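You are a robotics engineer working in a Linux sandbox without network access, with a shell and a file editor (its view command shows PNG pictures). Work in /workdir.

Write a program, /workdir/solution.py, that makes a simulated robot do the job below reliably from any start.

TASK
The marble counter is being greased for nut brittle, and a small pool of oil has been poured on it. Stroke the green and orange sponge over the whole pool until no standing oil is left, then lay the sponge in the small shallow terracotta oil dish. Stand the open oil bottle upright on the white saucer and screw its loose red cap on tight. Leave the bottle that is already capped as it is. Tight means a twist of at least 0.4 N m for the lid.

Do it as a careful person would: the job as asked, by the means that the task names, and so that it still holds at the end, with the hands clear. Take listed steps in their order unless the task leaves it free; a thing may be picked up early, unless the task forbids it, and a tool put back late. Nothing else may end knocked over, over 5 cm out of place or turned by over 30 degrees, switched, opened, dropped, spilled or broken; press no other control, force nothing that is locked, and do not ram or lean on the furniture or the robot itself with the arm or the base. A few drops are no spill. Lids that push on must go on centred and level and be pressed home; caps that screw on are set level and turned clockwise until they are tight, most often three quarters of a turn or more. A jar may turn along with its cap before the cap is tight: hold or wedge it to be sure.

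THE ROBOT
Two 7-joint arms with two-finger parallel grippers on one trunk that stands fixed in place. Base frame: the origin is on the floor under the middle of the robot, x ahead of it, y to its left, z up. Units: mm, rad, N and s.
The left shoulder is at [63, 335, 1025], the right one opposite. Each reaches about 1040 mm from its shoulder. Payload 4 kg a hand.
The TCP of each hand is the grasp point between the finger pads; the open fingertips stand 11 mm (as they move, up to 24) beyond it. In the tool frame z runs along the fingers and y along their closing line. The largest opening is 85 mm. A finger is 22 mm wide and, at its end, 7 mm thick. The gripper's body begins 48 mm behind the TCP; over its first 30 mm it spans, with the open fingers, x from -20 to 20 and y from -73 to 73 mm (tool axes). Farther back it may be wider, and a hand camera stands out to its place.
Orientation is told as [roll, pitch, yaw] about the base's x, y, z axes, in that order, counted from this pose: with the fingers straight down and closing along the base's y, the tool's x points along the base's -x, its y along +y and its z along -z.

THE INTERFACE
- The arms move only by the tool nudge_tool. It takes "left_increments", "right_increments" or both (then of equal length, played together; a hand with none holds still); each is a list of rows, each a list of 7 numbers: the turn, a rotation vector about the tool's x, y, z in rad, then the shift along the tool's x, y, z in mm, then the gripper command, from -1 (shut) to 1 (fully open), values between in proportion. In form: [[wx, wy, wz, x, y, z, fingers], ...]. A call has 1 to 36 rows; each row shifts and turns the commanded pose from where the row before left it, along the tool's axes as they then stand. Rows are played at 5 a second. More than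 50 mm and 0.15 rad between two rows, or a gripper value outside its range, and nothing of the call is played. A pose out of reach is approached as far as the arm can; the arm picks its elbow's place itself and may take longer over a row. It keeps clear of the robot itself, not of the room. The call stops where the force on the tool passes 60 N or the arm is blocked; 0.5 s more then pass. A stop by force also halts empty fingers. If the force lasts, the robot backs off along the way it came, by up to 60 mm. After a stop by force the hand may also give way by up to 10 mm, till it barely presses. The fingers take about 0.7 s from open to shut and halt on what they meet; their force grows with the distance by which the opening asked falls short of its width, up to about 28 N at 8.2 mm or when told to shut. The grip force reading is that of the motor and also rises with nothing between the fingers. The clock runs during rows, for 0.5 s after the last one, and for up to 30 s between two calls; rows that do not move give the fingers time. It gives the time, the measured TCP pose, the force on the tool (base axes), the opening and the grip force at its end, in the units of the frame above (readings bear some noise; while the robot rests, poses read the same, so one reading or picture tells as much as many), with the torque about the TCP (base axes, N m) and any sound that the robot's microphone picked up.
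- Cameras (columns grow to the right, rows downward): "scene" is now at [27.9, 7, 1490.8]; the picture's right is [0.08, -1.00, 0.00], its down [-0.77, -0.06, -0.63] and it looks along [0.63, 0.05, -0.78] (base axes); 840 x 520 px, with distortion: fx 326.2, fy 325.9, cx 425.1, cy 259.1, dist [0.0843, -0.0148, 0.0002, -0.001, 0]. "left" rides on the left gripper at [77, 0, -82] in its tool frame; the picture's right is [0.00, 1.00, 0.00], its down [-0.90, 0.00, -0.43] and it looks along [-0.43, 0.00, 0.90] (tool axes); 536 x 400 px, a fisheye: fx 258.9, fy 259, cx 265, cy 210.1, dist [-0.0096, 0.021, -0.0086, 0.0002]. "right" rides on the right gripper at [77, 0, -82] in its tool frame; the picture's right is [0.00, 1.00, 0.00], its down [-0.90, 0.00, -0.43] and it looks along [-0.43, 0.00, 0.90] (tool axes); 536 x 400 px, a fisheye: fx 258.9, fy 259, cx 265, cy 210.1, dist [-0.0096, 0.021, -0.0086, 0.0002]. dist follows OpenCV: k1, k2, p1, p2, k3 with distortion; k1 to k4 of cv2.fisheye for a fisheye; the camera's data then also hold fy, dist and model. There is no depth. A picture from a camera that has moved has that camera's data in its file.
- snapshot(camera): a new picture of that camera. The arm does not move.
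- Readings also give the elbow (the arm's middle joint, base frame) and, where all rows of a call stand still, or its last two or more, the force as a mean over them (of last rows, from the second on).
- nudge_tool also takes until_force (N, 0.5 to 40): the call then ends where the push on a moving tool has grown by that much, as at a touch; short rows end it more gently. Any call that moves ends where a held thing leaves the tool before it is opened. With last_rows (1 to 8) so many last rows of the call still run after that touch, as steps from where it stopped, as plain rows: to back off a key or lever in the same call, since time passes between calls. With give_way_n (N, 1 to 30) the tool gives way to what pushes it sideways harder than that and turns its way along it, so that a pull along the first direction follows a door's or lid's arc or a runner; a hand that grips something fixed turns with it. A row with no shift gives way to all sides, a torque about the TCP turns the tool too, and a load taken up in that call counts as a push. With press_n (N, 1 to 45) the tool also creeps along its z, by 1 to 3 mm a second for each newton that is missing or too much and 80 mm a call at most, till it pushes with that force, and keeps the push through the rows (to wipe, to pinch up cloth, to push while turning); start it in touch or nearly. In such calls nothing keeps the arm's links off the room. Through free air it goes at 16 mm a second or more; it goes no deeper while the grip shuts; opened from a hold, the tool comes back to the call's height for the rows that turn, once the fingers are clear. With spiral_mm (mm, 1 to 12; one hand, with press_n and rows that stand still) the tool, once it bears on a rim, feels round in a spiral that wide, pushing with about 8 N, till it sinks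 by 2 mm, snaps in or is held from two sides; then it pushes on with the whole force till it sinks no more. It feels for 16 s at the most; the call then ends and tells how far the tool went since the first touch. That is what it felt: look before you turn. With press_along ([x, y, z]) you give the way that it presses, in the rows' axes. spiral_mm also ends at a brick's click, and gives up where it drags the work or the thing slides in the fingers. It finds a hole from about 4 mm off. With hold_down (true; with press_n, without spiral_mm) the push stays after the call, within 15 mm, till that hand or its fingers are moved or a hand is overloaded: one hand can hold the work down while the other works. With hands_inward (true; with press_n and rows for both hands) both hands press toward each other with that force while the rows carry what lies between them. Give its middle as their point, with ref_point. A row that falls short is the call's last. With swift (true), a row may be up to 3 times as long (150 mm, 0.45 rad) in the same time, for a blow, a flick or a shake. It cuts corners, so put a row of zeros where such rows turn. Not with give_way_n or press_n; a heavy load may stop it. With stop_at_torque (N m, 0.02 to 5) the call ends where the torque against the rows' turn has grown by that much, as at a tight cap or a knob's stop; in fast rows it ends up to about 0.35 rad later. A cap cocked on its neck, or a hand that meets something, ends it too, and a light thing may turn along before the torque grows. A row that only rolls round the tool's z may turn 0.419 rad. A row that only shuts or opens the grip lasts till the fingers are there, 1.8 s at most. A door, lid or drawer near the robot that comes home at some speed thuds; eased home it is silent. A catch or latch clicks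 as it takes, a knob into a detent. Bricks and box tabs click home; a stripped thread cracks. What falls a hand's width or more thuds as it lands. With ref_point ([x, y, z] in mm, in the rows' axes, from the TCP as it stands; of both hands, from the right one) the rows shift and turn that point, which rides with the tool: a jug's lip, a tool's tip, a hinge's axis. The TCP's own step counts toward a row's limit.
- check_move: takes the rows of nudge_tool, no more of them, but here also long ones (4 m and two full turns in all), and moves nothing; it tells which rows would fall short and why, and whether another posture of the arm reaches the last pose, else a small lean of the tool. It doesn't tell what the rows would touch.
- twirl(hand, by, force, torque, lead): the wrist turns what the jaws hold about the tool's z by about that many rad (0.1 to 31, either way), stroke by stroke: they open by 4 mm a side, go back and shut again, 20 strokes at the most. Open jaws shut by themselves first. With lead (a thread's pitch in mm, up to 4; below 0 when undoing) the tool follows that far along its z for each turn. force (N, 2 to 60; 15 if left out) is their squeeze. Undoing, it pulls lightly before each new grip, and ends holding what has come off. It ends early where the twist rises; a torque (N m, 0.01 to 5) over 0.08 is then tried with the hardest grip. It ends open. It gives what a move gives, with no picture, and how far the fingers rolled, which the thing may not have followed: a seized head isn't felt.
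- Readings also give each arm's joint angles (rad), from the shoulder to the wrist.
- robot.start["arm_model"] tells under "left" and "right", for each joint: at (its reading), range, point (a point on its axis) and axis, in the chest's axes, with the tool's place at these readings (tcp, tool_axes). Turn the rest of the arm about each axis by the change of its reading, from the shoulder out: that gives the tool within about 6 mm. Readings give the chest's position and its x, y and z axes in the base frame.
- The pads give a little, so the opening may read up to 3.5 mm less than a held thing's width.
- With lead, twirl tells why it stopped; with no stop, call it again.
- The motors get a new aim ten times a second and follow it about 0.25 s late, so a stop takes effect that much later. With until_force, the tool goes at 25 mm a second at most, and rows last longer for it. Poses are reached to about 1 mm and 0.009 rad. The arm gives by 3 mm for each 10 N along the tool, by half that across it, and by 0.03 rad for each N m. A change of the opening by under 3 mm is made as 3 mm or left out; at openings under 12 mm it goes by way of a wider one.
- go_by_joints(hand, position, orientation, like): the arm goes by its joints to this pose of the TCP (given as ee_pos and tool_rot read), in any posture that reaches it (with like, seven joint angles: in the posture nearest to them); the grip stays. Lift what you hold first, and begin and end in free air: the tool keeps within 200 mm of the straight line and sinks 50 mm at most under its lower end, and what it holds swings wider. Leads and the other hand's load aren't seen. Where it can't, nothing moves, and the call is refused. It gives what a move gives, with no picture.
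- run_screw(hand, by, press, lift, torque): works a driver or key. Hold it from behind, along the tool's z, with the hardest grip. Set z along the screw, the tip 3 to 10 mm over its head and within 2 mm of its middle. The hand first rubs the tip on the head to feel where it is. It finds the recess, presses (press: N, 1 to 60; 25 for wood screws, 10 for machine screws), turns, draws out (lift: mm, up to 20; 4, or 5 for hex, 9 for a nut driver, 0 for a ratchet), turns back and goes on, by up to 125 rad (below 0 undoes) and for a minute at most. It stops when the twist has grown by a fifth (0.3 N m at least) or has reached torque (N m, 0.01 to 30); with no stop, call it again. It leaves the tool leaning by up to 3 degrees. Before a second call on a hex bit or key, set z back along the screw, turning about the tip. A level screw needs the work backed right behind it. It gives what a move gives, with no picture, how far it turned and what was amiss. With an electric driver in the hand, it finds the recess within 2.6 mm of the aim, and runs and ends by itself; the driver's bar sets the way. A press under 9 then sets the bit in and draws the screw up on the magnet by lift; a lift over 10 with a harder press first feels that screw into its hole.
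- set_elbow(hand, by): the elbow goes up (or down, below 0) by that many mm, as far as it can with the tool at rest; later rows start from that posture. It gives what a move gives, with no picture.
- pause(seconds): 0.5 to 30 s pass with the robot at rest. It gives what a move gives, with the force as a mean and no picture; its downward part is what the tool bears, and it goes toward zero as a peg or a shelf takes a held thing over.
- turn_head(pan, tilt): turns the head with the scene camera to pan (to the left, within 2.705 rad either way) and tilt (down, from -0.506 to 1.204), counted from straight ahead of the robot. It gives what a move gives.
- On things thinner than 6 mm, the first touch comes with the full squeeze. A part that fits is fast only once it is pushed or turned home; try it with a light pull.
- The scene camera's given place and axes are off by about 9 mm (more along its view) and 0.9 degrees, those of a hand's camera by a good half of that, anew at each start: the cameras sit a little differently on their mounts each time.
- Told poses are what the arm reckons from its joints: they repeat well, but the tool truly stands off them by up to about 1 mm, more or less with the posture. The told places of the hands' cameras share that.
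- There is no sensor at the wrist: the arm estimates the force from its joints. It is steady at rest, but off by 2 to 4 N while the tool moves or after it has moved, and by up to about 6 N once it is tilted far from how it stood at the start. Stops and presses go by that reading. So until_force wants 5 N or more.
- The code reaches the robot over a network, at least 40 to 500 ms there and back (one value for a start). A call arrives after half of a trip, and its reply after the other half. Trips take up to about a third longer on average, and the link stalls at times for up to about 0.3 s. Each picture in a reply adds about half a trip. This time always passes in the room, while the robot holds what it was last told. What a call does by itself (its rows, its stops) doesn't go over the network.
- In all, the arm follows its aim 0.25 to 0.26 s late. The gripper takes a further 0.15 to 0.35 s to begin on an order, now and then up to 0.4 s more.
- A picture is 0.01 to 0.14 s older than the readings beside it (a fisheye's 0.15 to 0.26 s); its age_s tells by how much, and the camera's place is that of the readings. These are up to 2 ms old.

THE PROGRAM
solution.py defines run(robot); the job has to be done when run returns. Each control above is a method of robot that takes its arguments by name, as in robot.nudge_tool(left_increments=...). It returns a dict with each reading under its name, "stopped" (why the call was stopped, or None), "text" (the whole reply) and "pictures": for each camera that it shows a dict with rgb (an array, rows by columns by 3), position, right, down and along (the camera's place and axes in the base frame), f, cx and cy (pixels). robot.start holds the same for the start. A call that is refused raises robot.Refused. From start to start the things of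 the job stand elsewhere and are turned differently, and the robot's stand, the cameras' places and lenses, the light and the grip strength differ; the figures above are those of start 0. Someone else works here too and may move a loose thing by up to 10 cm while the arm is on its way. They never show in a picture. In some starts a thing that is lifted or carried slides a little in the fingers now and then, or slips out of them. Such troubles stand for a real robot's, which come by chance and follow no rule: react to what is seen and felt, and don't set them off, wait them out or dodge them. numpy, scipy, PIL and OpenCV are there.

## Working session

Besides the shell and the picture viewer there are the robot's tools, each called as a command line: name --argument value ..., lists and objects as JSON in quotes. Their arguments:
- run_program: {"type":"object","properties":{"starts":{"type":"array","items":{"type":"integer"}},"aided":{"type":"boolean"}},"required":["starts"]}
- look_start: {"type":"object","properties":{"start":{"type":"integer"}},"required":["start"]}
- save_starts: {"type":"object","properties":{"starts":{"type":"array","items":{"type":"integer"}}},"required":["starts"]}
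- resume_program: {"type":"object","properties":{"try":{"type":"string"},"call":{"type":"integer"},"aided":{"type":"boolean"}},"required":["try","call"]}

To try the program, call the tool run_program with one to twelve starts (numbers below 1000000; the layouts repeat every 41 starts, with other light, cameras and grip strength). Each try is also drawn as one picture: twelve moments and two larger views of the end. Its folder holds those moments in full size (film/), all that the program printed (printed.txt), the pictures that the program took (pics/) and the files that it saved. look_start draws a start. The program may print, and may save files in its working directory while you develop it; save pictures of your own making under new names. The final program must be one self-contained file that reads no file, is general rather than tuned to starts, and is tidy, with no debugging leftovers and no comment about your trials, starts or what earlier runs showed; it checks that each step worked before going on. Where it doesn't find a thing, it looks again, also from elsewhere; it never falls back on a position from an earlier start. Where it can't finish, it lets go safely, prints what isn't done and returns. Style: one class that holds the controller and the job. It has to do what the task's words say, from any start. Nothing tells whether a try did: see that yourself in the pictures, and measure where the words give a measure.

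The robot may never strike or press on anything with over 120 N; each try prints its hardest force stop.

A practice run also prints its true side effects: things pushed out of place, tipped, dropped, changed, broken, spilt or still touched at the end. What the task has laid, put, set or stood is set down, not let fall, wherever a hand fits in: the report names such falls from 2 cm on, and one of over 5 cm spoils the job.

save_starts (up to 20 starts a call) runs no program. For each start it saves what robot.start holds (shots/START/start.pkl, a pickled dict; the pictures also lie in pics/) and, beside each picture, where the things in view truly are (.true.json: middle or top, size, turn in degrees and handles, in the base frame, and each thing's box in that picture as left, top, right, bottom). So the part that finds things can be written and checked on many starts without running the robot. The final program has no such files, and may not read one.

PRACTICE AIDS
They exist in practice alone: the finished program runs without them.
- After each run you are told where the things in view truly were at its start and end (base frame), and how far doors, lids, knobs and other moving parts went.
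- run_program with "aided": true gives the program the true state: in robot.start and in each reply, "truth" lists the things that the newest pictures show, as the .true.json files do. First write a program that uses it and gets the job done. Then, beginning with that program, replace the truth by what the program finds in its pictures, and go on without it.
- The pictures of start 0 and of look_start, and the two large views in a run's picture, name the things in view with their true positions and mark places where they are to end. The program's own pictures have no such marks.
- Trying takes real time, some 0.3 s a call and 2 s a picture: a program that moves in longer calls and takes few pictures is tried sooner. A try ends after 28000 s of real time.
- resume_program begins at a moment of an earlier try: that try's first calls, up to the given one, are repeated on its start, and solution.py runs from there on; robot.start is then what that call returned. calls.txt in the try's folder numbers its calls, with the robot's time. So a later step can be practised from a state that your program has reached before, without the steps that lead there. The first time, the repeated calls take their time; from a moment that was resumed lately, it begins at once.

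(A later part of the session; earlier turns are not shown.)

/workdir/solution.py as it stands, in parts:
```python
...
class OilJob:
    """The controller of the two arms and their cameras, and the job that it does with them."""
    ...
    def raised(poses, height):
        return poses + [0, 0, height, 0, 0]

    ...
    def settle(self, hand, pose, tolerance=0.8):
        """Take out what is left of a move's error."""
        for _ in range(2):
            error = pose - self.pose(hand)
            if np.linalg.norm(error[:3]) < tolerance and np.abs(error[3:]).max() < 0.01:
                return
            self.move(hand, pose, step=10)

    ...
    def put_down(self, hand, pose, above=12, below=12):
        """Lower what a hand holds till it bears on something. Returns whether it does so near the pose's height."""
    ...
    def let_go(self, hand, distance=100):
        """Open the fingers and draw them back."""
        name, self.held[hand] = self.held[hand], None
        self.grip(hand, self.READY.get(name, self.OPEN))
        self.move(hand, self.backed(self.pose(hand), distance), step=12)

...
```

View /workdir/dev/end026.png

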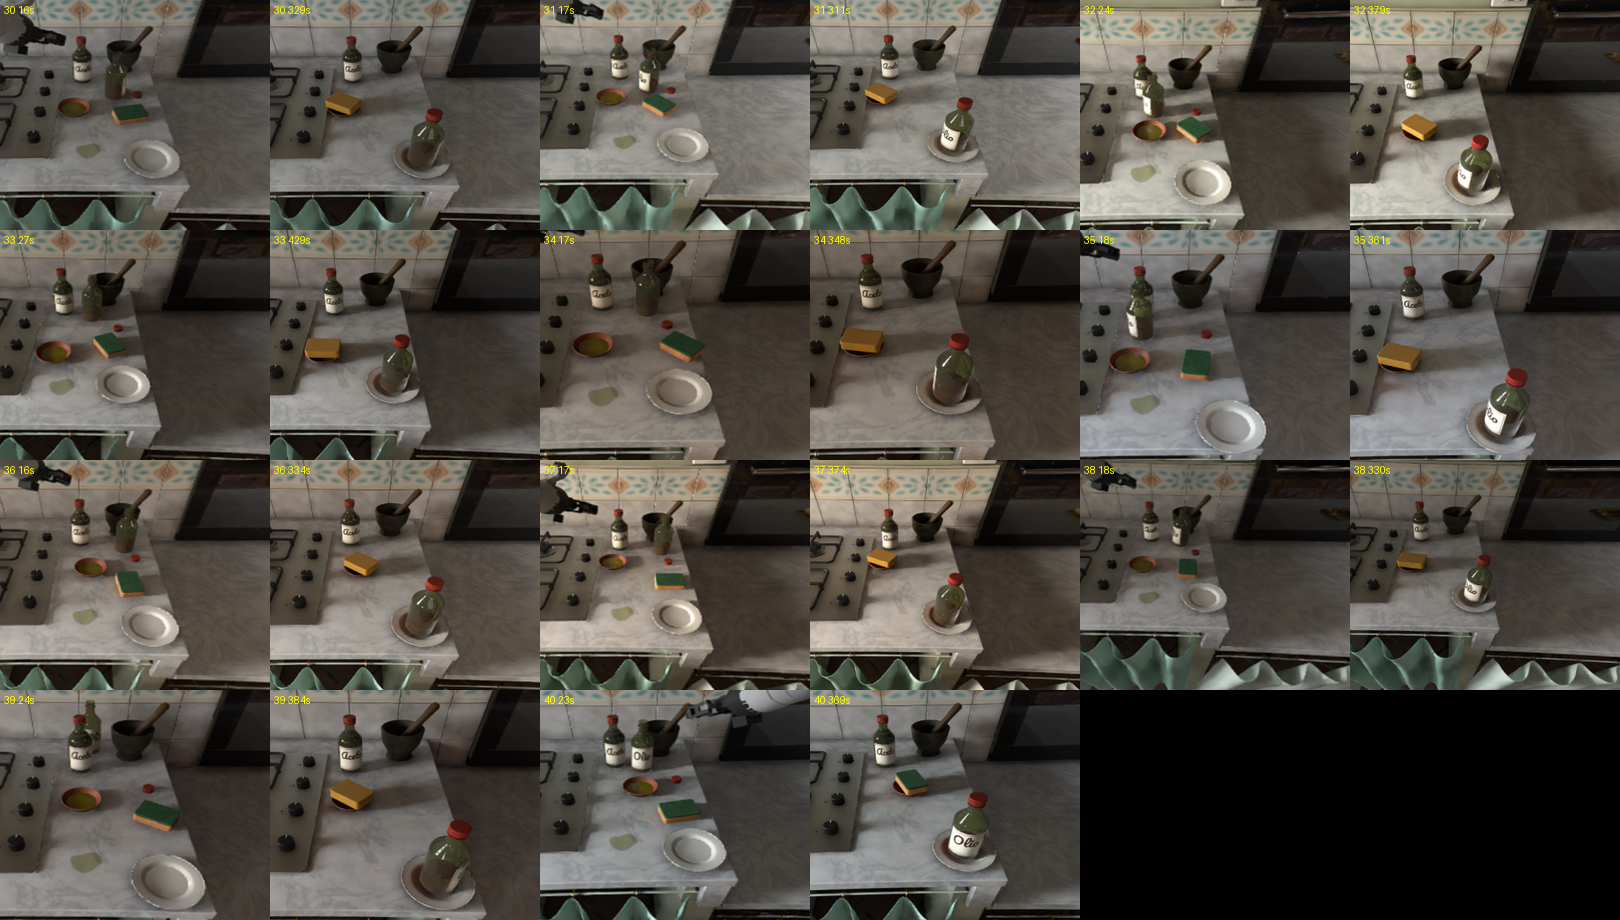

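```bash
cd /workdir; cp dev/clean_031.py solution.py; cat >> solution.py <<'E'


def run(robot):
    robot.start.setdefault("arm_model", {h: {"point": [[0, 0, 0], [63, s * 335, 0]]} for h, s in OilJob.SIDE.items()})
    j = OilJob(robot)
    hand = "right"
    j.opening[hand], j.held[hand], j.heading[hand] = 0.0, "bottle", 1.4
    pose = j.pose(hand)
    pose[2] = j.COUNTER + j.SAUCER_FLOOR + j.GRIP_HEIGHT["bottle"]
    print("hover", j.pose(hand)[2] - pose[2])
    j.settle(hand, j.raised(pose, j.LIFT + 2), 1.5)
    print("accepted", j.put_down(hand, pose, above=j.LIFT + 4), "touch at", j.pose(hand)[2] - pose[2], j.state["right_ft_force"])
    j.let_go(hand)
    print([(t["name"], t["centre"], t.get("tilt")) for t in robot.snapshot(camera=hand)["truth"] if t["name"] in ("oil bottle", "saucer")])
E
```

```text
(no output)
```

resume_program --try "026_start40" --call 92 --aided true

```text
start 40: the program ran to its end; ended at 176 s after 6 calls; force stops 0; side effects: none; picture: runs/032_start40/film.png
truly, at the start (base frame, mm): polishing pad middle [551.0, -132.0, 946.0]; board oil dish middle [675.0, -39.0, 941.0], turned -154.0 degrees; oil bottle middle [805.0, -50.0, 1029.0], turned -95.0 degrees; saucer middle [415.0, -145.0, 938.0], turned -90.0 degrees; hob front left knob middle [490.0, 160.0, 950.0], turned to 0.0 degrees (shut 0.0, open 160.0); curtain ring middle [332.0, 121.0, 870.0], slid to 0.0 (shut 0.0, open 160.0); hob back left knob middle [610.0, 160.0, 950.0], turned to 0.0 degrees (shut 0.0, open 160.0); curtain ring middle [332.0, 212.0, 870.0], slid to 0.0 (shut 0.0, open 241.0); curtain ring middle [332.0, -15.0, 870.0], slid to 0.0 (shut 0.0, open 80.0); curtain ring middle [332.0, 344.0, 870.0], slid to 0.0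 (shut 0.0, open 321.0)
truly, at the end (base frame, mm): polishing pad middle [673.0, -41.0, 968.0]; board oil dish middle [675.0, -39.0, 941.0], turned -154.0 degrees; oil bottle middle [419.0, -146.0, 1034.0], turned -85.0 degrees; saucer middle [415.0, -145.0, 938.0], turned -90.0 degrees; hob front left knob middle [490.0, 160.0, 950.0], turned to 0.0 degrees (shut 0.0, open 160.0); curtain ring middle [332.0, -15.0, 870.0], slid to 0.0 (shut 0.0, open 80.0); curtain ring middle [332.0, 121.0, 870.0], slid to 0.0 (shut 0.0, open 160.0); hob back left knob middle [610.0, 160.0, 950.0], turned to 0.0 degrees (shut 0.0, open 160.0); curtain ring middle [332.0, 212.0, 870.0], slid to 0.0 (shut 0.0, open 241.0); hob back right knob middle [730.0, 160.0, 950.0], turned to 0.0 degrees (shut 0.0, open 160.0); lid middle [720.0, -150.0, 938.0], turned -90.0 degrees; curtain ring middle [332.0, 344.0, 870.0], slid to 0.0 (shut 0.0, open 321.0); vinegar bottle middle [837.0, 36.0, 1029.0], turned -80.0 degrees; lid middle [837.0, 36.0, 1123.0], turned -80.0 degrees; gas cock middle [418.0, 320.0, 737.0], turned to 0.0 degrees (shut 0.0, open 90.0)
truly, parts that move: hob front left knob turns from 0 (shut) to 160 (open) degrees: 0 at the start, 0 to 0 on the way, 0 at the end; curtain ring slides from 0 (shut) to 160 (open) mm: 0 at the start, 0 to 0 on the way, 0 at the end; hob back left knob turns from 0 (shut) to 160 (open) degrees: 0 at the start, 0 to 0 on the way, 0 at the end; curtain ring slides from 0 (shut) to 241 (open) mm: 0 at the start, 0 to 0 on the way, 0 at the end; curtain ring slides from 0 (shut) to 80 (open) mm: 0 at the start, 0 to 0 on the way, 0 at the end; curtain ring slides from 0 (shut) to 321 (open) mm: 0 at the start, 0 to 0 on the way, 0 at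 the end; curtain ring slides from 0 (shut) to 401 (open) mm: 0 at the start, 0 to 0 on the way, 0 at the end; hob back right knob turns from 0 (shut) to 160 (open) degrees: 0 at the start, 0 to 0 on the way, 0 at the end
hover 44.59999999999991
accepted True touch at 25.40000000000009 [1.1, 2.2, 4.7]
[('oil bottle', [419.0, -146.0, 1034.0], 0), ('saucer', [415.0, -145.0, 938.0], 0)]
```

```bash
cd /workdir; cp dev/clean_031.py solution.py; cmp solution.py runs/031_start158761/solution.py && echo "restored: identical to the tested file"; python3 -m py_compile solution.py; grep -c "^class \|^def " solution.py; tail -4 solution.py
```

```text
restored: identical to the tested file
2


def run(robot):
    OilJob(robot).run()
```

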